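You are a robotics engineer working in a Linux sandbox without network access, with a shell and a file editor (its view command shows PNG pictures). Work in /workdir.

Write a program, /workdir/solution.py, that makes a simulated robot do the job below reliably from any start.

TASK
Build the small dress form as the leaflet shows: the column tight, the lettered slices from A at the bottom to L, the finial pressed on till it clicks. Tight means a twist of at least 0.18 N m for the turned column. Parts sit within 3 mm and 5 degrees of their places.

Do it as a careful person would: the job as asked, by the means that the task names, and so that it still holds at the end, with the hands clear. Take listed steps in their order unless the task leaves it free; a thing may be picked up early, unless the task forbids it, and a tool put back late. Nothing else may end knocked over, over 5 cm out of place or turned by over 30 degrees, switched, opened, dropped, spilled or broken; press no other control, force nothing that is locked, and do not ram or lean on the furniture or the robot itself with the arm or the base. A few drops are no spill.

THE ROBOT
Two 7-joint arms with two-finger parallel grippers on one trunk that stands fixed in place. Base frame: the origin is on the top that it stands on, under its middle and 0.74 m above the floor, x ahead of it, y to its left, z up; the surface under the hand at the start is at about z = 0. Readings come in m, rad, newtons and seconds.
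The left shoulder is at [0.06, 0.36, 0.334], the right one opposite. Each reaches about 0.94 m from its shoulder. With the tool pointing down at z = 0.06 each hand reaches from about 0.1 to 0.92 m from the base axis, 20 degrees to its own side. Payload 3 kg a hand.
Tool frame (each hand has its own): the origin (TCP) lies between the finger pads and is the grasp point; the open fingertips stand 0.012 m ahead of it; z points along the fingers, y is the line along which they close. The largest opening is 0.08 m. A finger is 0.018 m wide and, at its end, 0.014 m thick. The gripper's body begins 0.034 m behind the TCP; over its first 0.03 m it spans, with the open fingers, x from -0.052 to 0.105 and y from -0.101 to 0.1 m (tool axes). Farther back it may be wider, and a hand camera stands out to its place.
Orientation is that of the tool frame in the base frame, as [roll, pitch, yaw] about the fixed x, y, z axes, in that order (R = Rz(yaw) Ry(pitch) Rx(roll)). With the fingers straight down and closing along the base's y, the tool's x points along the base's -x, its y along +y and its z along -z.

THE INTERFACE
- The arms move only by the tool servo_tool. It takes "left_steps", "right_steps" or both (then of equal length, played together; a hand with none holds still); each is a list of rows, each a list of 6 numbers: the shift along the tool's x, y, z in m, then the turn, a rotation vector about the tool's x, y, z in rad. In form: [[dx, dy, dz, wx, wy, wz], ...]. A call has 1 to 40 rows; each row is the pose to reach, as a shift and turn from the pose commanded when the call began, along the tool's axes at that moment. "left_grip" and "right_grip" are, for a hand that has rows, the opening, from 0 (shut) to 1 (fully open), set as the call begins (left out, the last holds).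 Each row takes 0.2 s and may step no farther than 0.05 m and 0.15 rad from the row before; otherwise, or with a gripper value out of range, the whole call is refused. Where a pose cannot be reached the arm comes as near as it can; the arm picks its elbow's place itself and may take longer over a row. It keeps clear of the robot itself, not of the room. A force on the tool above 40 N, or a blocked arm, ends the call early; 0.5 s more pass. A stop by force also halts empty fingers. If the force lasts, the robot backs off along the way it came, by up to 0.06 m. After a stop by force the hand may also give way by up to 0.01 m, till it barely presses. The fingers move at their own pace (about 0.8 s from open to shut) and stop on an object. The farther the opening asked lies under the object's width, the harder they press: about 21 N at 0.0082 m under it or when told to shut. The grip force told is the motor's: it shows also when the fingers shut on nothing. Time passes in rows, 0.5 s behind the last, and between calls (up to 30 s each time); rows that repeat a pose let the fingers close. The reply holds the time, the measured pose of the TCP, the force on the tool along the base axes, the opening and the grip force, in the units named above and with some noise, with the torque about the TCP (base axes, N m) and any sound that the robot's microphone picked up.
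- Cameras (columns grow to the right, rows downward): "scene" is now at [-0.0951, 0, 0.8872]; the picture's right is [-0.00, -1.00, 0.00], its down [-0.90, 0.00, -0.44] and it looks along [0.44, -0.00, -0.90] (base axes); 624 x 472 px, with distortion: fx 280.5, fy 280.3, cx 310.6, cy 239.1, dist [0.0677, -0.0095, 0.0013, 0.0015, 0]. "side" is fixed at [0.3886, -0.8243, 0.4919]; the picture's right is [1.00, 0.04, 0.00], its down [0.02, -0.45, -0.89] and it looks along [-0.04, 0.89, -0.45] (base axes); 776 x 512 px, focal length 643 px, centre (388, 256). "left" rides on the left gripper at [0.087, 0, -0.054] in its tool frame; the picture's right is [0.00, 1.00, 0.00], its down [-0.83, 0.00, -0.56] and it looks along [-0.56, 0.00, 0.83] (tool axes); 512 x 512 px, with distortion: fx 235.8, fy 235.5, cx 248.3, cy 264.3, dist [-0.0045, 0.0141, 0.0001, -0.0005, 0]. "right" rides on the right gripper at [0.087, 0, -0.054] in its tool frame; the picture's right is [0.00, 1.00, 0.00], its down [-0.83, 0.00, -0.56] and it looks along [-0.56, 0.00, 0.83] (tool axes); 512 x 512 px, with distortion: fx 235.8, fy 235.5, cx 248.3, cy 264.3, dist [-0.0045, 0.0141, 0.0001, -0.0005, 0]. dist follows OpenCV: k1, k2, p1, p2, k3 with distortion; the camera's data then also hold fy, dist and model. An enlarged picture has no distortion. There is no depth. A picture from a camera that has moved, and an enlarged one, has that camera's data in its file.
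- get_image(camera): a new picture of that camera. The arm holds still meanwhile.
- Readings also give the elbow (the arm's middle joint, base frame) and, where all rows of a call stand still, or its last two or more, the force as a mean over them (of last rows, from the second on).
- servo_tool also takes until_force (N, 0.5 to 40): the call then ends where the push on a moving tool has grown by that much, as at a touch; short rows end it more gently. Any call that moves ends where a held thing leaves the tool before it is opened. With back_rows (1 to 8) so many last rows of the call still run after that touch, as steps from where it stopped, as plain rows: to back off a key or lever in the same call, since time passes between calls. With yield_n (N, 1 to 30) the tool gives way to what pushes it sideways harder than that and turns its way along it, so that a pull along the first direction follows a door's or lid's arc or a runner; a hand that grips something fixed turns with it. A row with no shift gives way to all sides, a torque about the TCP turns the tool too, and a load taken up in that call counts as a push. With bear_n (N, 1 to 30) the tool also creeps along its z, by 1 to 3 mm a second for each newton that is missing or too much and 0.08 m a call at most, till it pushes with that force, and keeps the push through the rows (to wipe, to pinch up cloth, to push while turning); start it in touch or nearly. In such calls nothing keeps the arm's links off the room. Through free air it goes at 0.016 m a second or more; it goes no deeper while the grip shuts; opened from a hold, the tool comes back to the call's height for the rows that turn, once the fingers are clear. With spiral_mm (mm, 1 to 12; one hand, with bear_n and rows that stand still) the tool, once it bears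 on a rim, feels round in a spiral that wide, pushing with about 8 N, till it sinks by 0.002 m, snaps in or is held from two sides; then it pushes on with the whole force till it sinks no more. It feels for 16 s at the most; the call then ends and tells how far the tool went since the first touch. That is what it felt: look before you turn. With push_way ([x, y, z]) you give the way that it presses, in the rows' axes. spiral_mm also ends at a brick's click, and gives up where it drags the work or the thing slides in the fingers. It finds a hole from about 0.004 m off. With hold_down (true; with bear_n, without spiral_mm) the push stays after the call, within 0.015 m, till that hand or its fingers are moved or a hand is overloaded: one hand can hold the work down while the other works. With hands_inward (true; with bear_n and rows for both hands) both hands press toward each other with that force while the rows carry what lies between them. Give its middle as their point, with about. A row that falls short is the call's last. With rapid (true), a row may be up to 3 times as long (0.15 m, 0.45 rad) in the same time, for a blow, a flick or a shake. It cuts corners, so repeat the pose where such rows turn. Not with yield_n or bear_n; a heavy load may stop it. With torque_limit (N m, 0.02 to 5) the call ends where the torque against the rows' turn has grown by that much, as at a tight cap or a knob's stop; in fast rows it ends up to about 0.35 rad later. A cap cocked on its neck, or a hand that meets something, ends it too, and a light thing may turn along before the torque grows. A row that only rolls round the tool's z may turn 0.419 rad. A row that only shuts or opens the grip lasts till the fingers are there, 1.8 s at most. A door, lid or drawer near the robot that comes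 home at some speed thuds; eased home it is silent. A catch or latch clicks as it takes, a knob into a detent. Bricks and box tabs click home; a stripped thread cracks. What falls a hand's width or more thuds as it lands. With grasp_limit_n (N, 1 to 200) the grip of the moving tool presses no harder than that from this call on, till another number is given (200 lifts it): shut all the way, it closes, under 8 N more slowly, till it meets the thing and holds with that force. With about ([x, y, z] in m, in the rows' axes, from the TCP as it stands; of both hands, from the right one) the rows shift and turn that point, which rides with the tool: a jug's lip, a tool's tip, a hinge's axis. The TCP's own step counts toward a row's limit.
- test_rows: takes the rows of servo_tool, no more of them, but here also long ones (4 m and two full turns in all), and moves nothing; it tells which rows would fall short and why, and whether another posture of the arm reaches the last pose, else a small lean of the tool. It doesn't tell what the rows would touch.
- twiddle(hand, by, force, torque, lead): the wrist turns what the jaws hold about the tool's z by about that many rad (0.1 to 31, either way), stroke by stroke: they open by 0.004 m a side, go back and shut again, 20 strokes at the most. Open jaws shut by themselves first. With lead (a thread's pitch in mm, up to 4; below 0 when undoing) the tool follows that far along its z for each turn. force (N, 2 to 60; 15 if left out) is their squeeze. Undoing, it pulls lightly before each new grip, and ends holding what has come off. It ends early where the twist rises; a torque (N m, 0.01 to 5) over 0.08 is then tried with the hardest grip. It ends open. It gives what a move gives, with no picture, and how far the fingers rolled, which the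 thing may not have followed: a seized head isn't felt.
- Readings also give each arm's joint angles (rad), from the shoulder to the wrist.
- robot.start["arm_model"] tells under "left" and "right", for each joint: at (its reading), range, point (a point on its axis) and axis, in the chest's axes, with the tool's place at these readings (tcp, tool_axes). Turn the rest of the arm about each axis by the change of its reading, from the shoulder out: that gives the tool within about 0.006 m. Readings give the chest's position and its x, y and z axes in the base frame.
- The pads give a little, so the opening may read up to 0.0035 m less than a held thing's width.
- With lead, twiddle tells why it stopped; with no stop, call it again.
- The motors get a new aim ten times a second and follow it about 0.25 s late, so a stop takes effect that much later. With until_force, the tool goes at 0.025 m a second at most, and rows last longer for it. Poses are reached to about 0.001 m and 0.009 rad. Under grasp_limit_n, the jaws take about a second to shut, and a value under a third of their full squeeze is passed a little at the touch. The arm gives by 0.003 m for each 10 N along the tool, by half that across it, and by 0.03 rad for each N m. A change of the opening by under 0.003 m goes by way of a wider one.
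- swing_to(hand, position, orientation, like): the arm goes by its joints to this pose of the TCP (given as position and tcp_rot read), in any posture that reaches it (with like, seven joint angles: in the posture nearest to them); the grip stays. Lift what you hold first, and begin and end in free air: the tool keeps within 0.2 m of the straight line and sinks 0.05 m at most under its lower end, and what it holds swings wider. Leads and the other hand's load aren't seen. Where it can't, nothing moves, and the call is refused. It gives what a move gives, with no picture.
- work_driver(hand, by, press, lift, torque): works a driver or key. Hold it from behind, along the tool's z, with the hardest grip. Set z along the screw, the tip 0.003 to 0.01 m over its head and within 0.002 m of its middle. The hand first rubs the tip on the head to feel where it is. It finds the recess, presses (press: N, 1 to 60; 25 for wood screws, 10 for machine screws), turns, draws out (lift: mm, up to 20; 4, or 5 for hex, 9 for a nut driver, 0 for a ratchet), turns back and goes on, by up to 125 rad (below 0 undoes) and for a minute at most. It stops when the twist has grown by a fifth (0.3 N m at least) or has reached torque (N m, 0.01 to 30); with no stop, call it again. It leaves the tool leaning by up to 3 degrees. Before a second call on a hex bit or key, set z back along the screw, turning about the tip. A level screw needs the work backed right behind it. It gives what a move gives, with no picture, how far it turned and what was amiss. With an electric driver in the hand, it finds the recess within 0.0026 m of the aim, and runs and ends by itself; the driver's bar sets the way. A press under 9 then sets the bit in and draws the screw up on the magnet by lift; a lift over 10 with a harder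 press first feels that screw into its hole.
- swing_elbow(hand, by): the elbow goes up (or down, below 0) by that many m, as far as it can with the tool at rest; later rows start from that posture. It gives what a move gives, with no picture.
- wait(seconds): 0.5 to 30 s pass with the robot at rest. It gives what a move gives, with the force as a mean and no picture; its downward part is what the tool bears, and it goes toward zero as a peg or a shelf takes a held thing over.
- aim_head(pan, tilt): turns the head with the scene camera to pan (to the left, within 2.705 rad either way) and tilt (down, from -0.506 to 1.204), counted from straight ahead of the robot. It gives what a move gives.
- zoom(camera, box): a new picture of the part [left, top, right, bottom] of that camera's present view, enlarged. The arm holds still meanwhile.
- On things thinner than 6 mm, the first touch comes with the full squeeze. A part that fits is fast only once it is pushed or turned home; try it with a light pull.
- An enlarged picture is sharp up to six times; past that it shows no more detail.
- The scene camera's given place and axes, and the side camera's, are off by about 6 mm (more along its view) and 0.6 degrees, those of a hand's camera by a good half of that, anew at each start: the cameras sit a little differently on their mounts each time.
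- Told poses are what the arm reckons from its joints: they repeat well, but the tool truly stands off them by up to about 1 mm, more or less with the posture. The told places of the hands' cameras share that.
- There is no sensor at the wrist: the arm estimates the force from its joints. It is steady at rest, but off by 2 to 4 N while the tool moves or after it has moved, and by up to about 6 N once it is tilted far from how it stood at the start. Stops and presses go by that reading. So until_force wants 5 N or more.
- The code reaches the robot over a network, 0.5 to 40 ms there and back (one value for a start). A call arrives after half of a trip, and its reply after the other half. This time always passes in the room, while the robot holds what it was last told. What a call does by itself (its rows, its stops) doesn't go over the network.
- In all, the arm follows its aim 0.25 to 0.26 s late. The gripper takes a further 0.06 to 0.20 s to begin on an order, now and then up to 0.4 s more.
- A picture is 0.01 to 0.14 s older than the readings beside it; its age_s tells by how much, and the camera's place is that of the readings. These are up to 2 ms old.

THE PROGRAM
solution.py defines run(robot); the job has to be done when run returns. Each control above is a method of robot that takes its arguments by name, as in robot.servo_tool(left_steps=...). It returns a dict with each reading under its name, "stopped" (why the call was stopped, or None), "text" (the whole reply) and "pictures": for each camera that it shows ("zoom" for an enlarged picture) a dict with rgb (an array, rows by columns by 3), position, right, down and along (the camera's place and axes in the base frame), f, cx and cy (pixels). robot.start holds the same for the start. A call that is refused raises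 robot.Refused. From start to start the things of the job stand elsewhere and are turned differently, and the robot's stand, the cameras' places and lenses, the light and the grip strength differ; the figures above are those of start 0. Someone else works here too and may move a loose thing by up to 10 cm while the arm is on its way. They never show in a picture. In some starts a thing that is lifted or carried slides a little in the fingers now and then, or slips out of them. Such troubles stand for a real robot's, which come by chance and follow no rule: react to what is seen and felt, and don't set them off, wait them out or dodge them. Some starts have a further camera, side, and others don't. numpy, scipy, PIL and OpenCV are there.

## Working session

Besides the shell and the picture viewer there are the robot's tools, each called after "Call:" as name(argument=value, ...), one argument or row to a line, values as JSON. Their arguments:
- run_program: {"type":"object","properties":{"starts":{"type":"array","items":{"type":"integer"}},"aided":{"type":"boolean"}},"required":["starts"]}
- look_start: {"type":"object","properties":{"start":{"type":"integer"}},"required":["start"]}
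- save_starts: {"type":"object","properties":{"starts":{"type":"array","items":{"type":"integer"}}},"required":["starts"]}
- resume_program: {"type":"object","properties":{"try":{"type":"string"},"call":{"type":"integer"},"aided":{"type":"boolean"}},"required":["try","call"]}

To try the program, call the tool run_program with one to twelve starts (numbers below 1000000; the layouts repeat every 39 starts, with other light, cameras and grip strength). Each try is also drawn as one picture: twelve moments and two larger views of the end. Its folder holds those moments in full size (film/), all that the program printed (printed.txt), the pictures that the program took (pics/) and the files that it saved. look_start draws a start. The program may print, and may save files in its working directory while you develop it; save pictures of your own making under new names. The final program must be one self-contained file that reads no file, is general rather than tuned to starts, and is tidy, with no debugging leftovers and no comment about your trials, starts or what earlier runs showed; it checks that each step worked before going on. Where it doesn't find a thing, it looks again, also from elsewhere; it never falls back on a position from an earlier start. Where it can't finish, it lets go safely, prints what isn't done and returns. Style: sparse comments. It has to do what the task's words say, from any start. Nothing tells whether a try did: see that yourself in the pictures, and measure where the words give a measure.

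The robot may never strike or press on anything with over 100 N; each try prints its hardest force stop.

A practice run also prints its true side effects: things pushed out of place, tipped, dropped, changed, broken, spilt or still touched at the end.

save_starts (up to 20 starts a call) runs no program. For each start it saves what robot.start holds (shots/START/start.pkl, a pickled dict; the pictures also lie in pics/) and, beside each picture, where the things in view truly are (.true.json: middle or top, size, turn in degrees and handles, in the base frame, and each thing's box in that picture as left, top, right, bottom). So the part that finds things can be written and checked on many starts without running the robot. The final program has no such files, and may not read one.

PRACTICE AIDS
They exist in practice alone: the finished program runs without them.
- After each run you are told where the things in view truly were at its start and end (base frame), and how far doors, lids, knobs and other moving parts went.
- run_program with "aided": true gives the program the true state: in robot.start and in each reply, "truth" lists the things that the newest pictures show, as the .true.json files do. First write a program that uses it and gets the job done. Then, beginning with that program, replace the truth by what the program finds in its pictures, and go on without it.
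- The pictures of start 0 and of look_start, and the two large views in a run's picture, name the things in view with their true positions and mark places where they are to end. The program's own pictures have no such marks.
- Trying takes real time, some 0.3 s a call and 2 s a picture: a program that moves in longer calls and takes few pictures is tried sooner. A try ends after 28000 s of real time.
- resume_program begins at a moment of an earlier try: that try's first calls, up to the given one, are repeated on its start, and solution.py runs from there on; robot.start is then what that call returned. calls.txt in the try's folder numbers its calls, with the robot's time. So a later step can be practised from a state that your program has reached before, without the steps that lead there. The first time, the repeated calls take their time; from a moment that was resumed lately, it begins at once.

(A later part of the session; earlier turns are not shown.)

View /workdir/tmp/ends041.png

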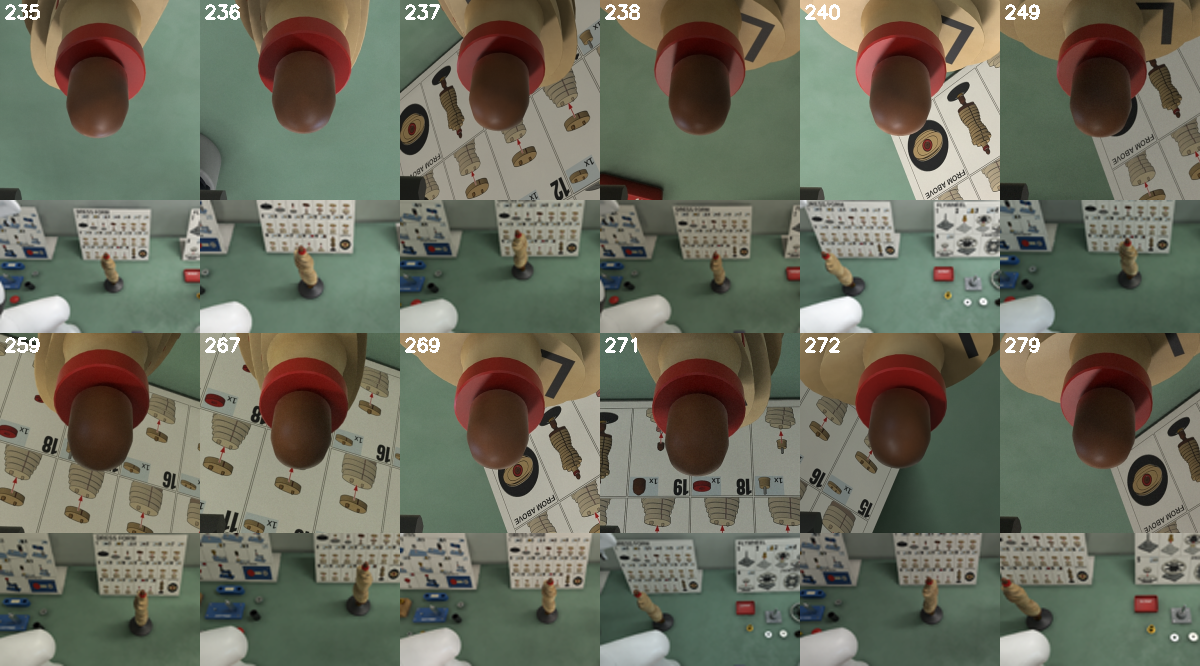

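Call:
run_program(
  starts=[1007,5321,18044,47113,90210,123457,250008,377777,480021,612345,765432,999001],
)

```text
start 1007: the program ran to its end; ended at 612 s after 519 calls; force stops 0; side effects: none; picture: runs/042_start1007/film.png
truly, at the start (base frame, m): form foot middle [0.38, -0.029, 0.022], turned -81.0 degrees; column collar middle [0.095, -0.155, 0.005], turned -7.0 degrees; hip plate middle [0.494, -0.01, 0.011], turned -94.0 degrees; form slice middle [0.465, 0.095, 0.01], turned -170.0 degrees; form slice middle [0.261, -0.259, 0.01], turned 10.0 degrees; form slice middle [0.08, 0.141, 0.01], turned -179.0 degrees; form slice middle [0.399, -0.183, 0.01], turned 69.0 degrees; form slice middle [0.37, 0.299, 0.01], turned 163.0 degrees; form slice middle [0.534, -0.312, 0.01], turned 122.0 degrees; form slice middle [0.477, 0.197, 0.01], turned -68.0 degrees; form slice middle [0.299, -0.155, 0.01], turned -6.0 degrees; form slice middle [0.337, 0.192, 0.01], turned 132.0 degrees; form slice middle [0.386, -0.288, 0.01], turned 89.0 degrees; form slice middle [0.212, 0.099, 0.01], turned 140.0 degrees; form slice middle [0.493, -0.17, 0.011], turned 39.0 degrees; form neck middle [0.284, 0.384, 0.019], turned 83.0 degrees
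truly, at the end (base frame, m): form foot middle [0.38, -0.03, 0.022], turned -78.0 degrees; column collar middle [0.38, -0.03, 0.027], turned -40.0 degrees; hip plate middle [0.381, -0.031, 0.092], turned -157.0 degrees; form slice middle [0.381, -0.031, 0.106], turned -157.0 degrees; form slice middle [0.381, -0.032, 0.119], turned -157.0 degrees; form slice middle [0.38, -0.031, 0.132], turned -157.0 degrees; form slice middle [0.38, -0.03, 0.145], turned -157.0 degrees; form slice middle [0.38, -0.029, 0.158], turned -157.0 degrees; form slice middle [0.38, -0.029, 0.171], turned -157.0 degrees; form slice middle [0.38, -0.028, 0.184], turned -157.0 degrees; form slice middle [0.38, -0.027, 0.197], turned -157.0 degrees; form slice middle [0.379, -0.025, 0.21], turned -157.0 degrees; form slice middle [0.38, -0.027, 0.223], turned -157.0 degrees; form slice middle [0.381, -0.03, 0.236], turned -157.0 degrees; form slice middle [0.381, -0.03, 0.25], turned -157.0 degrees; form neck middle [0.381, -0.029, 0.271], turned 78.0 degrees
The dress form is built.

start 5321: the program ran to its end; ended at 604 s after 536 calls; force stops 0; side effects: none; picture: runs/042_start5321/film.png
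truly, at the start (base frame, m): form foot middle [0.346, 0.037, 0.022], turned -85.0 degrees; column collar middle [0.274, -0.083, 0.005], turned -91.0 degrees; hip plate middle [0.483, 0.055, 0.011], turned -87.0 degrees; form slice middle [0.377, 0.162, 0.01], turned -88.0 degrees; form slice middle [0.261, -0.158, 0.01], turned -91.0 degrees; form slice middle [0.112, 0.198, 0.01], turned 89.0 degrees; form slice middle [0.368, -0.166, 0.01], turned 39.0 degrees; form slice middle [0.479, 0.264, 0.01], turned 94.0 degrees; form slice middle [0.54, -0.279, 0.01], turned -65.0 degrees; form slice middle [0.46, 0.163, 0.01], turned -35.0 degrees; form slice middle [0.158, -0.215, 0.01], turned -94.0 degrees; form slice middle [0.299, 0.267, 0.01], turned -87.0 degrees; form slice middle [0.344, -0.29, 0.01], turned 21.0 degrees; form slice middle [0.214, 0.163, 0.01], turned 115.0 degrees; form slice middle [0.459, -0.078, 0.011], turned -63.0 degrees; form neck middle [0.226, 0.385, 0.019], turned -29.0 degrees
truly, at the end (base frame, m): form foot middle [0.346, 0.037, 0.022], turned -82.0 degrees; column collar middle [0.346, 0.036, 0.027], turned -74.0 degrees; hip plate middle [0.347, 0.038, 0.092], turned -22.0 degrees; form slice middle [0.347, 0.038, 0.106], turned -23.0 degrees; form slice middle [0.347, 0.039, 0.119], turned -23.0 degrees; form slice middle [0.346, 0.039, 0.132], turned -23.0 degrees; form slice middle [0.346, 0.038, 0.145], turned -23.0 degrees; form slice middle [0.346, 0.036, 0.158], turned -23.0 degrees; form slice middle [0.346, 0.036, 0.171], turned -23.0 degrees; form slice middle [0.346, 0.035, 0.184], turned -23.0 degrees; form slice middle [0.345, 0.035, 0.197], turned -23.0 degrees; form slice middle [0.344, 0.033, 0.21],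 turned -23.0 degrees; form slice middle [0.345, 0.035, 0.223], turned -23.0 degrees; form slice middle [0.346, 0.038, 0.236], turned -23.0 degrees; form slice middle [0.346, 0.039, 0.25], turned -23.0 degrees; form neck middle [0.346, 0.037, 0.271], turned 29.0 degrees
The dress form is built.

start 18044: the program ran to its end; ended at 642 s after 554 calls; force stops 0; side effects: none; picture: runs/042_start18044/film.png
truly, at the start (base frame, m): form foot middle [0.369, -0.017, 0.022], turned -83.0 degrees; column collar middle [0.259, 0.072, 0.005], turned -85.0 degrees; hip plate middle [0.484, -0.017, 0.011], turned 86.0 degrees; form slice middle [0.352, 0.103, 0.01], turned 12.0 degrees; form slice middle [0.255, -0.376, 0.01], turned -58.0 degrees; form slice middle [0.108, 0.193, 0.01], turned -119.0 degrees; form slice middle [0.409, -0.187, 0.01], turned -126.0 degrees; form slice middle [0.425, 0.212, 0.01], turned 145.0 degrees; form slice middle [0.471, -0.316, 0.01], turned 110.0 degrees; form slice middle [0.49, 0.099, 0.01], turned -80.0 degrees; form slice middle [0.282, -0.2, 0.01], turned -93.0 degrees; form slice middle [0.22, 0.226, 0.01], turned 140.0 degrees; form slice middle [0.363, -0.35, 0.01], turned -169.0 degrees; form slice middle [0.187, 0.008, 0.01], turned 86.0 degrees; form slice middle [0.498, -0.144, 0.011], turned 100.0 degrees; form neck middle [0.302, 0.32, 0.019], turned 71.0 degrees
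truly, at the end (base frame, m): form foot middle [0.369, -0.018, 0.022], turned -81.0 degrees; column collar middle [0.369, -0.018, 0.027], turned -73.0 degrees; hip plate middle [0.369, -0.017, 0.092], turned 23.0 degrees; form slice middle [0.369, -0.017, 0.106], turned 23.0 degrees; form slice middle [0.369, -0.016, 0.119], turned 23.0 degrees; form slice middle [0.37, -0.017, 0.132], turned 23.0 degrees; form slice middle [0.37, -0.018, 0.145], turned 23.0 degrees; form slice middle [0.37, -0.019, 0.158], turned 23.0 degrees; form slice middle [0.37, -0.02, 0.171], turned 23.0 degrees; form slice middle [0.371, -0.02, 0.184], turned 23.0 degrees; form slice middle [0.372, -0.021, 0.197], turned 23.0 degrees; form slice middle [0.373, -0.023, 0.21], turned 23.0 degrees; form slice middle [0.372, -0.02, 0.223], turned 23.0 degrees; form slice middle [0.37, -0.018, 0.236], turned 23.0 degrees; form slice middle [0.37, -0.017, 0.25], turned 23.0 degrees; form neck middle [0.37, -0.018, 0.271], turned 58.0 degrees
The dress form is built.

start 47113: the program ran to its end; ended at 646 s after 548 calls; force stops 0; side effects: none; picture: runs/042_start47113/film.png
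truly, at the start (base frame, m): form foot middle [0.371, 0.14, 0.022], turned -83.0 degrees; column collar middle [0.363, 0.509, 0.005], turned -135.0 degrees; hip plate middle [0.493, 0.139, 0.011], turned -99.0 degrees; form slice middle [0.366, 0.304, 0.01], turned -110.0 degrees; form slice middle [0.119, -0.111, 0.01], turned -137.0 degrees; form slice middle [0.264, 0.362, 0.01], turned 179.0 degrees; form slice middle [0.377, 0.01, 0.01], turned 21.0 degrees; form slice middle [0.468, 0.43, 0.01], turned 155.0 degrees; form slice middle [0.488, -0.127, 0.01], turned -33.0 degrees; form slice middle [0.484, 0.28, 0.01], turned 126.0 degrees; form slice middle [0.279, -0.025, 0.01], turned -89.0 degrees; form slice middle [0.364, 0.414, 0.01], turned -77.0 degrees; form slice middle [0.371, -0.121, 0.01], turned -57.0 degrees; form slice middle [0.252, 0.247, 0.01], turned 76.0 degrees; form slice middle [0.488, 0.022, 0.011], turned -45.0 degrees; form neck middle [0.23, 0.461, 0.019], turned 36.0 degrees
truly, at the end (base frame, m): form foot middle [0.371, 0.139, 0.022], turned -81.0 degrees; column collar middle [0.371, 0.14, 0.027], turned 155.0 degrees; hip plate middle [0.372, 0.139, 0.092], turned -135.0 degrees; form slice middle [0.373, 0.139, 0.106], turned -135.0 degrees; form slice middle [0.373, 0.138, 0.119], turned -135.0 degrees; form slice middle [0.373, 0.139, 0.132], turned -135.0 degrees; form slice middle [0.372, 0.139, 0.145], turned -135.0 degrees; form slice middle [0.371, 0.14, 0.158], turned -135.0 degrees; form slice middle [0.371, 0.141, 0.171], turned -134.0 degrees; form slice middle [0.371, 0.141, 0.184], turned -134.0 degrees; form slice middle [0.37, 0.141, 0.197], turned -134.0 degrees; form slice middle [0.369, 0.143, 0.21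], turned -134.0 degrees; form slice middle [0.371, 0.141, 0.223], turned -134.0 degrees; form slice middle [0.373, 0.139, 0.236], turned -134.0 degrees; form slice middle [0.374, 0.138, 0.25], turned -134.0 degrees; form neck middle [0.373, 0.139, 0.271], turned -33.0 degrees
Trying again: something is in the way under B.
The dress form is built.

start 90210: the program ran to its end; ended at 574 s after 481 calls; force stops 0; side effects: none; picture: runs/042_start90210/film.png
truly, at the start (base frame, m): form foot middle [0.46, 0.081, 0.022], turned -173.0 degrees; column collar middle [0.273, -0.068, 0.005], turned 163.0 degrees; hip plate middle [0.454, 0.405, 0.011], turned 11.0 degrees; form slice middle [0.335, 0.19, 0.01], turned -176.0 degrees; form slice middle [0.164, -0.194, 0.01], turned -84.0 degrees; form slice middle [0.197, 0.389, 0.01], turned 158.0 degrees; form slice middle [0.358, -0.06, 0.01], turned 105.0 degrees; form slice middle [0.5, 0.309, 0.01], turned -123.0 degrees; form slice middle [0.408, -0.197, 0.01], turned 64.0 degrees; form slice middle [0.428, 0.201, 0.01], turned 115.0 degrees; form slice middle [0.158, 0.001, 0.01], turned 52.0 degrees; form slice middle [0.361, 0.3, 0.01], turned -97.0 degrees; form slice middle [0.306, -0.257, 0.01], turned 148.0 degrees; form slice middle [0.163, 0.118, 0.01], turned -130.0 degrees; form slice middle [0.493, -0.114, 0.011], turned 8.0 degrees; form neck middle [0.29, 0.331, 0.019], turned 28.0 degrees
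truly, at the end (base frame, m): form foot middle [0.46, 0.082, 0.022], turned -179.0 degrees; column collar middle [0.46, 0.082, 0.027], turned 149.0 degrees; hip plate middle [0.461, 0.083, 0.092], turned -22.0 degrees; form slice middle [0.461, 0.083, 0.106], turned -22.0 degrees; form slice middle [0.462, 0.084, 0.119], turned -22.0 degrees; form slice middle [0.462, 0.084, 0.132], turned -22.0 degrees; form slice middle [0.461, 0.083, 0.145], turned -22.0 degrees; form slice middle [0.461, 0.082, 0.158], turned -22.0 degrees; form slice middle [0.461, 0.081, 0.171], turned -22.0 degrees; form slice middle [0.461, 0.081, 0.184], turned -22.0 degrees; form slice middle [0.46, 0.08, 0.197], turned -22.0 degrees; form slice middle [0.459, 0.078, 0.21], turned -22.0 degrees; form slice middle [0.46, 0.081, 0.223], turned -22.0 degrees; form slice middle [0.461, 0.084, 0.236], turned -22.0 degrees; form slice middle [0.462, 0.085, 0.25], turned -22.0 degrees; form neck middle [0.461, 0.084, 0.271], turned 14.0 degrees
The dress form is built.

start 123457: the program ran to its end; ended at 618 s after 512 calls; force stops 0; side effects: none; picture: runs/042_start123457/film.png
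truly, at the start (base frame, m): form foot middle [0.372, 0.042, 0.022], turned -93.0 degrees; column collar middle [0.264, 0.026, 0.005], turned -19.0 degrees; hip plate middle [0.492, -0.004, 0.011], turned -70.0 degrees; form slice middle [0.338, 0.182, 0.01], turned -74.0 degrees; form slice middle [0.221, -0.238, 0.01], turned 103.0 degrees; form slice middle [0.263, 0.317, 0.01], turned -136.0 degrees; form slice middle [0.347, -0.09, 0.01], turned 1.0 degrees; form slice middle [0.571, 0.372, 0.01], turned -150.0 degrees; form slice middle [0.427, -0.233, 0.01], turned -176.0 degrees; form slice middle [0.432, 0.161, 0.01], turned -99.0 degrees; form slice middle [0.232, -0.081, 0.01], turned 57.0 degrees; form slice middle [0.471, 0.268, 0.01], turned -76.0 degrees; form slice middle [0.328, -0.193, 0.01], turned 152.0 degrees; form slice middle [0.207, 0.106, 0.01], turned -177.0 degrees; form slice middle [0.427, -0.159, 0.011], turned -78.0 degrees; form neck middle [0.423, 0.438, 0.019], turned -115.0 degrees
truly, at the end (base frame, m): form foot middle [0.372, 0.042, 0.022], turned -93.0 degrees; column collar middle [0.372, 0.041, 0.027], turned -6.0 degrees; hip plate middle [0.372, 0.043, 0.092], turned -23.0 degrees; form slice middle [0.373, 0.043, 0.106], turned -23.0 degrees; form slice middle [0.373, 0.044, 0.119], turned -23.0 degrees; form slice middle [0.372, 0.043, 0.132], turned -23.0 degrees; form slice middle [0.372, 0.042, 0.145], turned -23.0 degrees; form slice middle [0.371, 0.041, 0.158], turned -22.0 degrees; form slice middle [0.371, 0.04, 0.171], turned -22.0 degrees; form slice middle [0.371, 0.039, 0.184], turned -22.0 degrees; form slice middle [0.371, 0.039, 0.197], turned -22.0 degrees; form slice middle [0.37, 0.037, 0.21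], turned -23.0 degrees; form slice middle [0.371, 0.04, 0.223], turned -23.0 degrees; form slice middle [0.372, 0.043, 0.236], turned -23.0 degrees; form slice middle [0.372, 0.043, 0.25], turned -23.0 degrees; form neck middle [0.372, 0.042, 0.271], turned -174.0 degrees
The dress form is built.

start 250008: the program ran to its end; ended at 591 s after 520 calls; force stops 0; side effects: none; picture: runs/042_start250008/film.png
truly, at the start (base frame, m): form foot middle [0.353, -0.049, 0.022], turned -84.0 degrees; column collar middle [0.175, -0.118, 0.005], turned 14.0 degrees; hip plate middle [0.482, -0.083, 0.011], turned 177.0 degrees; form slice middle [0.409, 0.087, 0.01], turned -79.0 degrees; form slice middle [0.27, -0.338, 0.01], turned 170.0 degrees; form slice middle [0.166, 0.208, 0.01], turned -66.0 degrees; form slice middle [0.351, -0.229, 0.01], turned -103.0 degrees; form slice middle [0.527, 0.212, 0.01], turned -134.0 degrees; form slice middle [0.535, -0.37, 0.01], turned -25.0 degrees; form slice middle [0.491, -0.006, 0.01], turned 95.0 degrees; form slice middle [0.218, -0.19, 0.01], turned -84.0 degrees; form slice middle [0.316, 0.08, 0.01], turned -75.0 degrees; form slice middle [0.392, -0.334, 0.01], turned -135.0 degrees; form slice middle [0.145, 0.04, 0.01], turned 89.0 degrees; form slice middle [0.47, -0.178, 0.011], turned -144.0 degrees; form neck middle [0.247, 0.267, 0.019], turned -38.0 degrees
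truly, at the end (base frame, m): form foot middle [0.352, -0.048, 0.022], turned -82.0 degrees; column collar middle [0.352, -0.048, 0.027], turned 42.0 degrees; hip plate middle [0.352, -0.05, 0.092], turned -180.0 degrees; form slice middle [0.352, -0.05, 0.106], turned -180.0 degrees; form slice middle [0.352, -0.05, 0.119], turned -180.0 degrees; form slice middle [0.352, -0.049, 0.132], turned -180.0 degrees; form slice middle [0.352, -0.048, 0.145], turned -179.0 degrees; form slice middle [0.352, -0.046, 0.158], turned -179.0 degrees; form slice middle [0.352, -0.046, 0.171], turned -179.0 degrees; form slice middle [0.352, -0.046, 0.184], turned -179.0 degrees; form slice middle [0.352, -0.044, 0.197], turned -179.0 degrees; form slice middle [0.352, -0.042, 0.21], turned -179.0 degrees; form slice middle [0.352, -0.044, 0.223], turned -179.0 degrees; form slice middle [0.352, -0.047, 0.236], turned -179.0 degrees; form slice middle [0.353, -0.047, 0.25], turned -179.0 degrees; form neck middle [0.353, -0.046, 0.271], turned -56.0 degrees
The dress form is built.

start 377777: the program ran to its end; ended at 874 s after 725 calls; force stops 0; side effects: none; picture: runs/042_start377777/film.png
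truly, at the start (base frame, m): form foot middle [0.377, -0.063, 0.022], turned -90.0 degrees; column collar middle [0.263, -0.04, 0.005], turned 162.0 degrees; hip plate middle [0.482, -0.015, 0.011], turned -88.0 degrees; form slice middle [0.384, 0.089, 0.01], turned 115.0 degrees; form slice middle [0.281, -0.403, 0.01], turned -74.0 degrees; form slice middle [0.147, 0.234, 0.01], turned 118.0 degrees; form slice middle [0.331, -0.211, 0.01], turned 107.0 degrees; form slice middle [0.484, 0.194, 0.01], turned 20.0 degrees; form slice middle [0.517, -0.359, 0.01], turned 170.0 degrees; form slice middle [0.476, 0.079, 0.01], turned -89.0 degrees; form slice middle [0.236, -0.269, 0.01], turned -61.0 degrees; form slice middle [0.346, 0.231, 0.01], turned 120.0 degrees; form slice middle [0.386, -0.345, 0.01], turned 73.0 degrees; form slice middle [0.165, 0.0, 0.01], turned 171.0 degrees; form slice middle [0.443, -0.224, 0.011], turned -10.0 degrees; form neck middle [0.139, 0.105, 0.019], turned 57.0 degrees
truly, at the end (base frame, m): form foot middle [0.377, -0.063, 0.022], turned -88.0 degrees; column collar middle [0.377, -0.063, 0.027], turned 174.0 degrees; hip plate middle [0.378, -0.063, 0.092], turned -44.0 degrees; form slice middle [0.378, -0.063, 0.106], turned -44.0 degrees; form slice middle [0.379, -0.062, 0.119], turned -44.0 degrees; form slice middle [0.378, -0.062, 0.132], turned -45.0 degrees; form slice middle [0.377, -0.063, 0.145], turned -45.0 degrees; form slice middle [0.377, -0.064, 0.158], turned -45.0 degrees; form slice middle [0.376, -0.064, 0.171], turned -45.0 degrees; form slice middle [0.376, -0.065, 0.184], turned -45.0 degrees; form slice middle [0.376, -0.066, 0.197], turned -45.0 degrees; form slice middle [0.374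, -0.067, 0.21], turned -45.0 degrees; form slice middle [0.376, -0.065, 0.223], turned -45.0 degrees; form slice middle [0.378, -0.064, 0.236], turned -45.0 degrees; form slice middle [0.379, -0.064, 0.25], turned -45.0 degrees; form neck middle [0.241, 0.137, 0.019], turned 64.0 degrees
Trying again: J has moved or fallen.
Trying again: K has moved or fallen.
Trying again: neck is not seen where it was put.
Trying again: something is in the way under finial.
Trying again: something is in the way under finial.
Trying again: something is in the way under finial.
Trying again: something is in the way under finial.
Trying again: something is in the way under finial.
Trying again: something is in the way under finial.
Trying again: something is in the way under finial.
Trying again: something is in the way under finial.
Trying again: something is in the way under finial.
Trying again: something is in the way under finial.
Trying again: something is in the way under finial.
Trying again: something is in the way under finial.
Trying again: something is in the way under finial.
Trying again: something is in the way under finial.
Trying again: something is in the way under finial.
Trying again: something is in the way under finial.
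Trying again: something is in the way under finial.
Trying again: something is in the way under finial.
Trying again: something is in the way under finial.
Trying again: something is in the way under finial.
Stopped: something is in the way under finial.
Not done: neck, ring, finial

start 480021: the program ran to its end; ended at 598 s after 503 calls; force stops 0; side effects: none; picture: runs/042_start480021/film.png
truly, at the start (base frame, m): form foot middle [0.357, 0.042, 0.022], turned -94.0 degrees; column collar middle [0.289, 0.207, 0.005], turned -150.0 degrees; hip plate middle [0.484, 0.001, 0.011], turned -90.0 degrees; form slice middle [0.375, 0.172, 0.01], turned -93.0 degrees; form slice middle [0.241, -0.249, 0.01], turned -136.0 degrees; form slice middle [0.257, 0.311, 0.01], turned -118.0 degrees; form slice middle [0.339, -0.108, 0.01], turned -16.0 degrees; form slice middle [0.464, 0.333, 0.01], turned 170.0 degrees; form slice middle [0.559, -0.248, 0.01], turned 76.0 degrees; form slice middle [0.478, 0.158, 0.01], turned 165.0 degrees; form slice middle [0.149, -0.103, 0.01], turned 139.0 degrees; form slice middle [0.357, 0.334, 0.01], turned 115.0 degrees; form slice middle [0.396, -0.252, 0.01], turned -47.0 degrees; form slice middle [0.208, 0.112, 0.01], turned -105.0 degrees; form slice middle [0.483, -0.11, 0.011], turned 63.0 degrees; form neck middle [0.131, 0.143, 0.019], turned -136.0 degrees
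truly, at the end (base frame, m): form foot middle [0.357, 0.042, 0.022], turned -92.0 degrees; column collar middle [0.358, 0.042, 0.027], turned -159.0 degrees; hip plate middle [0.357, 0.04, 0.092], turned -180.0 degrees; form slice middle [0.357, 0.04, 0.106], turned -180.0 degrees; form slice middle [0.356, 0.039, 0.119], turned -180.0 degrees; form slice middle [0.356, 0.04, 0.132], turned -180.0 degrees; form slice middle [0.357, 0.041, 0.145], turned 180.0 degrees; form slice middle [0.357, 0.042, 0.158], turned 180.0 degrees; form slice middle [0.357, 0.043, 0.171], turned 180.0 degrees; form slice middle [0.357, 0.043, 0.184], turned 179.0 degrees; form slice middle [0.357, 0.044, 0.197], turned 179.0 degrees; form slice middle [0.357, 0.046, 0.21], turned 179.0 degrees; form slice middle [0.357, 0.044, 0.223], turned 179.0 degrees; form slice middle [0.356, 0.041, 0.236], turned 179.0 degrees; form slice middle [0.356, 0.04, 0.25], turned 179.0 degrees; form neck middle [0.356, 0.041, 0.271], turned -109.0 degrees
Trying again: it found no way there; nothing moved.
The dress form is built.

start 612345: the program ran to its end; ended at 704 s after 628 calls; force stops 0; side effects: none; picture: runs/042_start612345/film.png
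truly, at the start (base frame, m): form foot middle [0.354, 0.446, 0.022], turned -95.0 degrees; column collar middle [0.279, 0.3, 0.005], turned 86.0 degrees; hip plate middle [0.49, 0.446, 0.011], turned -76.0 degrees; form slice middle [0.373, 0.576, 0.01], turned -87.0 degrees; form slice middle [0.221, 0.15, 0.01], turned -98.0 degrees; form slice middle [0.184, 0.74, 0.01], turned 1.0 degrees; form slice middle [0.373, 0.276, 0.01], turned -165.0 degrees; form slice middle [0.481, 0.688, 0.01], turned 153.0 degrees; form slice middle [0.521, 0.169, 0.01], turned 48.0 degrees; form slice middle [0.483, 0.601, 0.01], turned 98.0 degrees; form slice middle [0.157, 0.249, 0.01], turned -13.0 degrees; form slice middle [0.318, 0.681, 0.01], turned 19.0 degrees; form slice middle [0.359, 0.166, 0.01], turned -21.0 degrees; form slice middle [0.137, 0.562, 0.01], turned 146.0 degrees; form slice middle [0.463, 0.257, 0.011], turned -114.0 degrees; form neck middle [0.272, 0.871, 0.019], turned -86.0 degrees
truly, at the end (base frame, m): form foot middle [0.354, 0.446, 0.022], turned -93.0 degrees; column collar middle [0.354, 0.445, 0.027], turned 127.0 degrees; hip plate middle [0.355, 0.445, 0.092], turned -112.0 degrees; form slice middle [0.355, 0.445, 0.106], turned -112.0 degrees; form slice middle [0.356, 0.445, 0.119], turned -112.0 degrees; form slice middle [0.356, 0.446, 0.132], turned -112.0 degrees; form slice middle [0.355, 0.446, 0.145], turned -112.0 degrees; form slice middle [0.354, 0.446, 0.158], turned -113.0 degrees; form slice middle [0.353, 0.446, 0.171], turned -113.0 degrees; form slice middle [0.352, 0.446, 0.184], turned -113.0 degrees; form slice middle [0.351, 0.447, 0.197], turned -113.0 degrees; form slice middle [0.349, 0.448, 0.21],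 turned -113.0 degrees; form slice middle [0.352, 0.447, 0.223], turned -113.0 degrees; form slice middle [0.355, 0.445, 0.236], turned -113.0 degrees; form slice middle [0.355, 0.445, 0.25], turned -113.0 degrees; form neck middle [0.354, 0.445, 0.271], turned -132.0 degrees
Trying again: B has moved or fallen.
The dress form is built.

start 765432: the program ran to its end; ended at 620 s after 517 calls; force stops 0; side effects: none; picture: runs/042_start765432/film.png
truly, at the start (base frame, m): form foot middle [0.353, -0.049, 0.022], turned -84.0 degrees; column collar middle [0.175, -0.118, 0.005], turned 14.0 degrees; hip plate middle [0.482, -0.083, 0.011], turned 177.0 degrees; form slice middle [0.409, 0.087, 0.01], turned -79.0 degrees; form slice middle [0.27, -0.338, 0.01], turned 170.0 degrees; form slice middle [0.166, 0.208, 0.01], turned -66.0 degrees; form slice middle [0.351, -0.229, 0.01], turned -103.0 degrees; form slice middle [0.527, 0.212, 0.01], turned -134.0 degrees; form slice middle [0.535, -0.37, 0.01], turned -25.0 degrees; form slice middle [0.491, -0.006, 0.01], turned 95.0 degrees; form slice middle [0.218, -0.19, 0.01], turned -84.0 degrees; form slice middle [0.316, 0.08, 0.01], turned -75.0 degrees; form slice middle [0.392, -0.334, 0.01], turned -135.0 degrees; form slice middle [0.145, 0.04, 0.01], turned 89.0 degrees; form slice middle [0.47, -0.178, 0.011], turned -144.0 degrees; form neck middle [0.247, 0.267, 0.019], turned -38.0 degrees
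truly, at the end (base frame, m): form foot middle [0.268, -0.024, 0.022], turned -85.0 degrees; column collar middle [0.268, -0.024, 0.027], turned -68.0 degrees; hip plate middle [0.269, -0.026, 0.092], turned -158.0 degrees; form slice middle [0.269, -0.026, 0.106], turned -158.0 degrees; form slice middle [0.27, -0.027, 0.119], turned -158.0 degrees; form slice middle [0.269, -0.026, 0.132], turned -158.0 degrees; form slice middle [0.269, -0.025, 0.145], turned -157.0 degrees; form slice middle [0.268, -0.024, 0.158], turned -157.0 degrees; form slice middle [0.268, -0.023, 0.171], turned -157.0 degrees; form slice middle [0.268, -0.023, 0.184], turned -157.0 degrees; form slice middle [0.268, -0.022, 0.197], turned -157.0 degrees; form slice middle [0.267, -0.019, 0.21], turned -157.0 degrees; form slice middle [0.268, -0.021, 0.223], turned -157.0 degrees; form slice middle [0.269, -0.024, 0.236], turned -157.0 degrees; form slice middle [0.269, -0.025, 0.25], turned -158.0 degrees; form neck middle [0.268, -0.024, 0.271], turned -56.0 degrees
Trying again: foot is not seen where it was put.
Trying again: the right hand has no clear way.
The dress form is built.

start 999001: the program ran to its end; ended at 615 s after 524 calls; force stops 0; side effects: none; picture: runs/042_start999001/film.png
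truly, at the start (base frame, m): form foot middle [0.348, -0.1, 0.022], turned -88.0 degrees; column collar middle [0.201, -0.08, 0.005], turned -177.0 degrees; hip plate middle [0.478, -0.16, 0.011], turned -104.0 degrees; form slice middle [0.373, 0.029, 0.01], turned -34.0 degrees; form slice middle [0.282, -0.497, 0.01], turned 121.0 degrees; form slice middle [0.171, 0.111, 0.01], turned 161.0 degrees; form slice middle [0.389, -0.222, 0.01], turned -95.0 degrees; form slice middle [0.439, 0.141, 0.01], turned -76.0 degrees; form slice middle [0.547, -0.433, 0.01], turned 93.0 degrees; form slice middle [0.467, 0.005, 0.01], turned -80.0 degrees; form slice middle [0.268, -0.258, 0.01], turned 127.0 degrees; form slice middle [0.336, 0.16, 0.01], turned -4.0 degrees; form slice middle [0.339, -0.362, 0.01], turned -98.0 degrees; form slice middle [0.148, -0.015, 0.01], turned -17.0 degrees; form slice middle [0.417, -0.327, 0.011], turned -57.0 degrees; form neck middle [0.612, 0.139, 0.019], turned -19.0 degrees
truly, at the end (base frame, m): form foot middle [0.348, -0.1, 0.022], turned -84.0 degrees; column collar middle [0.347, -0.1, 0.027], turned 168.0 degrees; hip plate middle [0.348, -0.098, 0.092], turned 0.0 degrees; form slice middle [0.348, -0.098, 0.106], turned 0.0 degrees; form slice middle [0.347, -0.097, 0.119], turned 0.0 degrees; form slice middle [0.347, -0.098, 0.132], turned 0.0 degrees; form slice middle [0.348, -0.1, 0.145], turned 0.0 degrees; form slice middle [0.348, -0.101, 0.158], turned 0.0 degrees; form slice middle [0.348, -0.101, 0.171], turned 0.0 degrees; form slice middle [0.348, -0.101, 0.184], turned 0.0 degrees; form slice middle [0.348, -0.102, 0.197], turned 0.0 degrees; form slice middle [0.348, -0.105, 0.21], turned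 0.0 degrees; form slice middle [0.348, -0.102, 0.223], turned 0.0 degrees; form slice middle [0.348, -0.099, 0.236], turned -1.0 degrees; form slice middle [0.348, -0.098, 0.25], turned 0.0 degrees; form neck middle [0.348, -0.099, 0.271], turned -154.0 degrees
The dress form is built.
```

```bash
cd /workdir; ls runs/042_start377777; cat runs/042_start377777/printed.txt | head -60; ls runs/042_start377777/film; ls runs/042_start377777/pics | wc -l; wc -l src/*.py solution.py; cmp solution.py old/final_v2.py && echo same
```

```text
calls.txt
film
film.png
pics
printed.txt
solution.py
Trying again: J has moved or fallen.
Trying again: K has moved or fallen.
Trying again: neck is not seen where it was put.
Trying again: something is in the way under finial.
Trying again: something is in the way under finial.
Trying again: something is in the way under finial.
Trying again: something is in the way under finial.
Trying again: something is in the way under finial.
Trying again: something is in the way under finial.
Trying again: something is in the way under finial.
Trying again: something is in the way under finial.
Trying again: something is in the way under finial.
Trying again: something is in the way under finial.
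Trying again: something is in the way under finial.
Trying again: something is in the way under finial.
Trying again: something is in the way under finial.
Trying again: something is in the way under finial.
Trying again: something is in the way under finial.
Trying again: something is in the way under finial.
Trying again: something is in the way under finial.
Trying again: something is in the way under finial.
Trying again: something is in the way under finial.
Trying again: something is in the way under finial.
Stopped: something is in the way under finial.
Not done: neck, ring, finial
00_0s.png
01_36s.png
02_67s.png
03_104s.png
04_146s.png
05_223s.png
06_278s.png
07_384s.png
08_529s.png
09_689s.png
10_764s.png
11_874s.png
360
   116 src/a_head.py
   105 src/b_shape.py
    58 src/c_parts.py
   251 src/d_view.py
   302 src/e_arm.py
   198 src/f_room.py
   106 src/g_grips.py
   211 src/h_survey.py
   180 src/i_plan.py
   191 src/j_track.py
   320 src/k_build.py
  2018 solution.py
  4056 total
same
```

```bash
cd /workdir; cat src/k_build.py
```

```text
# ---------------------------------------------------------------- building

PITCH, THREAD_TURNS = 1.25 * MM, 4
# The twist that is aimed at for the column, and the least that will do.
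FIRM, TIGHT = 0.3, 0.19
# How far above its seat a part may stand before it is screwed or pressed home.
PROUD = {"column": 0.008, "finial": 0.007}


class Builder(Tracker):
    """Moves the parts."""

    def __init__(self, robot):
        super().__init__(robot)
        self.unfastened, self.looked_around, self.turns = set(), [], 0.0

    def approach(self, arm, name, grip):
        """Takes the hand just over a part; gives the pose for the grip."""
        goal = self.loose[name] @ grip.tool
        hover = shift(z=frame_of(name, self.loose[name], 0.034)[:, 2].max() + 0.6 * grip.opening * abs(goal[2, 1]) - goal[2, 3])
        arm.set_opening(grip.opening or 0.05)
        self.travel(arm, hover @ goal)
        goal = self.locate(arm, name) @ grip.tool
        arm.go(shift(z=-0.016) @ hover @ goal)
        return goal

    def pick(self, arm, name, grip):
        goal = self.approach(arm, name, grip)
        try:
            arm.line(goal, 0.005, until_force=8)
            if arm.now[2, 3] > goal[2, 3] + 0.003:
                raise Trouble(f"something is in the way of the fingers at {name}")
            if self.in_sight(arm, name):
                goal = self.locate(arm, name) @ grip.tool
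            arm.settle(goal, (0, 0, 0), MM)
            arm.set_opening(0)
            if not -0.005 < arm.gap - grip.width < 0.003:
                raise Trouble(f"the fingers did not close on {name}")
        except Trouble:
            arm.set_opening(grip.opening)
            raise
        part = inv(arm.now) @ self.loose.pop(name)
        part[1, 3] = 0.0 if SHAPES[name].round and abs(part[1, 2]) < 0.7 else inv(grip.tool)[1, 3]
        arm.hold, self.missing[name] = Hold(name, part, arm.gap), goal[:3, 3]
        arm.lift(0.03, 0.012)

    def release(self, arm):
        """Opens the fingers and lifts them clear."""
        hold, arm.hold = arm.hold, None
        clear = frame_of(hold.name, arm.now @ hold.part, 0.028)[:, 2].max()
        arm.set_opening(min(hold.width + 0.016, OPEN))
        arm.lift(max(clear - arm.now[2, 3], 0.02))

    def lower(self, arm, target, force, step=0.0025):
        """Lowers the held part till it bears; gives how far above the target it then is."""
        goal = target @ inv(arm.hold.part)
        arm.lift(goal[2, 3] - arm.now[2, 3] - 0.003, step, until_force=force)
        return (arm.now @ arm.hold.part)[2, 3] - target[2, 3]

    def set_down(self, arm, target):
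        name = arm.hold.name
        self.travel(arm, shift(z=0.045) @ target @ inv(arm.hold.part))
        with contextlib.suppress(Unseen):
            self.gauge_hold(arm)
        # A part that has turned in the fingers is put straight only if the hand has room to lean.
        if self.relief().headroom(arm, arm.postures([target @ inv(arm.hold.part)], arm.posture)[0], arm.gap)[0] < -MM:
            target = SHAPES[name].resting(SHAPES[name].footing(target), arm.now @ arm.hold.part)
        arm.go(shift(z=0.04) @ target @ inv(arm.hold.part))
        if self.lower(arm, target, 7, 0.004) > 0.005:
            self.ground = self.ground.with_parts({name: target @ shift(z=MM - SHAPES[name].seat)})
            raise Trouble(f"something is in the way under {name}")
        arm.lift(MM)
        self.release(arm)
        if lies_flat(target):
            self.note(name, target)
        else:
            self.lose(name, target[:3, 3])

    def slide_along(self, arm, name, touch, target):
        """Presses a fingertip on a part and draws it over the table."""
        goal = self.approach(arm, name, touch)
        move = (target - self.loose[name])[:2, 3]
        arm.set_opening(touch.opening)
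        arm.line(shift(z=-0.004) @ goal, 0.002, until_force=6)
        self.lose(name, target[:3, 3])
        arm.lift(-0.002)
        arm.line(pose(arm.now[:3, 3] + np.r_[move, 0], arm.aim[:3, :3]), 0.005, until_force=15)
        arm.lift(0.03)

    def put_away(self, arm):
        """Sets the held part down at a free place."""
        name, part, _ = arm.hold
        places = self.resting_places(name, arm.now[:3, 3] * (1, 1, 0))
        for turn in (np.eye(4), inv(level(arm.now @ part)) @ arm.now @ part, DOWN @ part) if places else ():
            targets = [SHAPES[name].resting(T[:3, 3], spin(yaw_of(T)) @ turn) for T, _ in places]
            poses = np.array(targets) @ inv(part)
            costs = self.efforts(arm, shift(z=0.004) @ poses, arm.gap + 0.016, self.relief()) + [cost for _, cost in places]
            if np.isfinite(costs.min()):
                self.failed.append((arm, poses[costs.argmin()]))
                self.set_down(arm, targets[costs.argmin()])
                return self.failed.pop()
        raise NoWay(f"{name} cannot be put down")

    def lookout(self, arm, goal, name):
        """A pose near goal from which the camera sees the top of the named part past the load."""
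        shape = SHAPES[name]
        points = apply(self.built[name], shape.points[shape.points[:, 2] >= shape.rim])
        steps = grid((0, -0.03, -0.055, -0.08, -0.105), (0, -0.04, 0.04), (0.045, 0.075, 0.11))
        poses = [pose(apply(spin(yaw_of(goal)), step)) @ goal for step in steps]
        costs = 0.4 * self.efforts(arm, poses, arm.gap, self.relief()) + 2 * norm(steps * (1, 2, 1))
        for k, T in enumerate(poses):
            framed = arm.camera.plain.shows(arm.camera.plain.pixels(apply(inv(T @ arm.mount), points)), 25)
            hidden = arm.hides(apply(arm.now @ inv(T), points), apply(arm.now, CAMERA_PLACE))
            costs[k] += 2 * np.mean(hidden | ~framed)
        return poses[costs.argmin()]

    def fit_on(self, arm, target):
        """Lowers the held part onto the pins of the tower; gives its seat, as this hand measures it, and the gap left."""
        name = arm.hold.name
        pin = PINS.get(name, under(name))
        for force, nudges in ((8, [(0, 0)]), (14, [(0, 0)]), (12, [(0, 0), (1, 0), (-1, 0), (0, 1), (0, -1)])):
            self.travel(arm, self.lookout(arm, target @ inv(arm.hold.part), pin))
            rise = self.gauge_tower(arm, pin)
            self.gauge_hold(arm)
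            seat = self.tower(name)[name]
            depth = self.built[pin][2, 3] + SHAPES[pin].height - seat[2, 3]
            plumb = np.clip((self.built["foot"] - seat)[:2, 3] / 2, -0.4 * MM, 0.4 * MM)
            target = shift(z=rise) @ (seat if name in SLICES else pose(seat[:3, 3], target[:3, :3]))
            above = shift(*plumb, depth + 0.003) @ target @ inv(arm.hold.part)
            arm.go(shift(z=0.012) @ above, above)
            for nudge in 1.8 * MM * np.array(nudges):
                arm.settle(shift(*nudge) @ above, arm.hold.part[:3, 3], 0.5 * MM)
                left = self.lower(arm, target, force)
                log("   LEFT", name, round(left * 1000, 1), "of", round(depth * 1000, 1), "rise", round(rise * 1000, 1), six(inv(target) @ arm.now @ arm.hold.part))  # DEV
                if left < PROUD.get(name, 0.002):
                    return target, left
                arm.lift(depth + 0.004 - left, 0.008)
            arm.lift(0.01)
        raise Trouble(f"{name} does not go onto {pin}")

    def mount(self, arm, target):
        name = arm.hold.name
        self.sounds.clear()
        target, left = self.fit_on(arm, target)
        self.release(arm)
        T, agreement = self.measure(arm, name, [target @ shift(z=left)], ON_TOWER)
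        if agreement < LIKELY or T[2, 3] - target[2, 3] > PROUD.get(name, 0.0025):
            raise Lost(name, target[:3, 3])
        self.built[name] = pose(self.tower(name)[name][:3, 3], target[:3, :3])
        self.unfastened |= {name} & set(PROUD)
        del self.missing[name]

    def longest_stroke(self):
        """The arm that can roll farthest on the column, the yaw at which it begins, and how far it gets."""
        place = apply(self.built["column"], upright_grips("column")[0].tool[:3, 3])
        strokes = []
        for arm in self.ready_arms:
            yaws = arm.bearing(place) + arm.side * arm.middle_roll + np.linspace(2.2, -2.2, 23)
            costs = self.efforts(arm, [tool_pose(place, yaw) for yaw in yaws], 0.04, self.relief(built={}))
            for run, in ndimage.find_objects(ndimage.label(np.isfinite(costs))[0]):
                merit = np.ptp(yaws[run]) - costs[run].mean() - norm(arm.now[:3, 3] - place)
                strokes.append((merit, arm, yaws[run][0], np.ptp(yaws[run])))
        if not any(stroke[3] > 0.7 for stroke in strokes):
            raise NoWay("no hand can turn the column")
        return max((stroke for stroke in strokes if stroke[3] > 0.7), key=lambda stroke: stroke[0])[1:]

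    def screw(self):
        """Runs the column down in long strokes, till it is seated and the twist stops stroke after stroke."""
        arm, yaw, stroke = self.longest_stroke()
        grip, proud, stops, twist = upright_grips("column")[0], 0.004, 0, FIRM

        def first_pose():
            return tool_pose(self.built["column"][:3, 3] + grip.tool[:3, 3] + (0, 0, proud), yaw)

        arm.set_opening(grip.opening)
        self.travel(arm, shift(z=0.04) @ first_pose())
        self.make_way(arm, arm.posture + np.outer((-0.6, 0, 0.6), (-1, 0, 1, 0, -0.5, 0, 0)))
        for _ in range(5 + int(50 / stroke)):
            proud = self.gauge_tower(arm, "column", proud)
            arm.go(first_pose())
            arm.settle(first_pose(), (0, 0, 0), 0.8 * MM)
            try:
                arm.set_opening(0)
                # Bearing down keeps the foot from turning along.
                arm.lift(-0.002)
                if arm.read("contact_force")[2] < 10:
                    arm.lift(-0.002)
                sink = np.clip(proud, 0, PITCH * stroke / (2 * np.pi))
                rolled = arm.roll(stroke, 0.08 if stops else 0.15 if proud < 1.6 * MM else 0.4, sink, torque_limit=twist)
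            finally:
                arm.set_opening(grip.opening)
            log("   stroke", round(rolled, 2), "of", round(stroke, 1), "proud", round(proud * 1000, 1), truth_of("foot"))  # DEV
            self.turns += rolled / (2 * np.pi)
            seated, run_down = proud < 2 * MM, self.turns > THREAD_TURNS
            stops = stops + 1 if seated and rolled < stroke - 0.1 else 0
            # A stop before the thread's end may be mere rubbing; no stop after it means that the fingers slide.
            if stops >= (2 if run_down else 6):
                self.unfastened.remove("column")
                return arm.lift(0.045)
            if seated and run_down and not stops:
                twist = max(twist - 0.04, TIGHT)
            arm.roll(-rolled, 0.4)
        raise Trouble("the column does not come tight")

    def press(self):
        """Presses the finial home with a fingertip."""
        top = apply(self.built["finial"], (0, 0, SHAPES["finial"].height + TIP))
        poses = [tool_pose(top, yaw) for yaw in AROUND]
        costs = [self.efforts(arm, poses, 0.0, self.relief(built={})) + [0.2 * sum(apart(arm.now, T)) for T in poses]
                 for arm in self.ready_arms]
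        which, k = np.unravel_index(np.argmin(costs), np.shape(costs))
        arm = self.ready_arms[which]
        self.travel(arm, shift(z=0.03) @ poses[k])
        proud = self.gauge_tower(arm, "finial", 0.003)
        top = apply(self.built["finial"], (0, 0, SHAPES["finial"].height + TIP))
        above = tool_pose(top + (0, 0, proud + 0.004), AROUND[k]) @ shift(y=0.005)
        arm.set_opening(0)
        arm.go(above)
        for force in (15, 25, 35):
            arm.lift(top[2] - arm.now[2, 3] - 0.012, 0.001, until_force=force)
            log("   press", force, round((arm.now[2, 3] - top[2]) * 1000, 1), self.sounds)  # DEV
            arm.go(above)
            if clicked := self.sounds & {"click", "snap"}:
                break
        arm.lift(0.02, opening=0.04)
        proud = self.gauge_tower(arm, "finial")
        log("   pressed", round(proud * 1000, 1))  # DEV
        if not clicked or proud > PROUD["finial"] / 2:
            raise Trouble("the finial does not click home")
        self.unfastened.remove("finial")

    def carry_out(self, plan):
        _, name, arm, grip, target, use = plan
        log("PLAN", name, plan.arm.name, round(plan.cost, 1), "grip", round(plan.grip.cost, 1), "lean", round(tilt_of(self.loose[name] @ plan.grip.tool @ DOWN), 2), "use", plan.use, show(plan.target))  # DEV
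        self.failed.append((arm, self.loose[name] @ grip.tool))
        if use == SLIDE:
            self.slide_along(arm, name, grip, target)
        else:
            self.pick(arm, name, grip)
            (self.mount if use == MOUNT else self.set_down)(arm, target)
            self.failed.pop()
            self.least_gap = LEAST_GAP

    def back_off(self):
        """Lifts the hands over everything that may have moved."""
        top = max(T[2, 3] + SHAPES[name].height for name, T in self.built.items())
        for arm in self.arms:
            with contextlib.suppress(Trouble):
                self.rise(arm, max(top, 0.07) + 0.08)

    def step(self, name):
        """Sets right what went wrong before, then moves or fastens one part."""
        if self.tower_in_doubt:
            return self.find_tower()
        for arm in self.arms:
            if arm.hold:
                self.put_away(arm)
        for lost in set(self.missing) - (self.checked - {name}):
            self.checked.add(lost)
            return self.find(lost)
        for later in set(self.loose) - self.checked - {name}:
            self.checked.add(later)
            if self.hemmed_in(later) and (plan := self.detour(later)).arm:
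                return self.carry_out(plan)
        if name in self.built:
            return self.screw() if name == "column" else self.press()
        plan, place = self.plan(name), self.loose[name][:3, 3]
        if plan.arm is None and all(norm(place - seen) > 0.03 for seen in self.looked_around):
            self.look_around(place)
            return self.looked_around.append(place)
        return self.carry_out(plan if plan.arm else self.make_room(name))

    def todo(self):
        return [name for name in ORDER if name not in self.built or name in self.unfastened]

    def assemble(self):
        steps, troubles = Counter(), Counter()
        while self.todo():
            name = self.todo()[0]
            steps[name] += 1
            if steps[name] > 50:
                raise Trouble(f"{name} gets no nearer to its place")
            checkpoint(self, name)  # DEV
            try:
                self.step(name)
            except Trouble as trouble:
                log("TROUBLE", type(trouble).__name__, trouble)  # DEV
                if isinstance(trouble, Lost):
                    self.lose(*trouble.args)
                troubles[name] += 1
                if troubles[name] > 20:
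                    raise
                print(f"Trying again: {trouble}.")
                self.back_off()

    def stand_clear(self):
        for arm in self.arms:
            with contextlib.suppress(Trouble):
                if arm.hold:
                    self.put_away(arm)
            with contextlib.suppress(Trouble):
                if arm.hold:
                    arm.lift(-arm.now[2, 3], 0.004, until_force=7)
                    self.release(arm)
            with contextlib.suppress(Trouble):
                self.travel(arm, arm.parks[0])


def run(robot):
    spy(robot)  # DEV
    builder = Builder(robot)
    try:
        builder.survey()
        builder.assemble()
    except Trouble as trouble:
        print(f"Stopped: {trouble}.")
    finally:
        builder.stand_clear()
        print("Not done: " + ", ".join(builder.todo()) if builder.todo() else "The dress form is built.")
    print("real", round(_tm.time() - _T0), "cpu", round(_tm.process_time()))  # DEV
```

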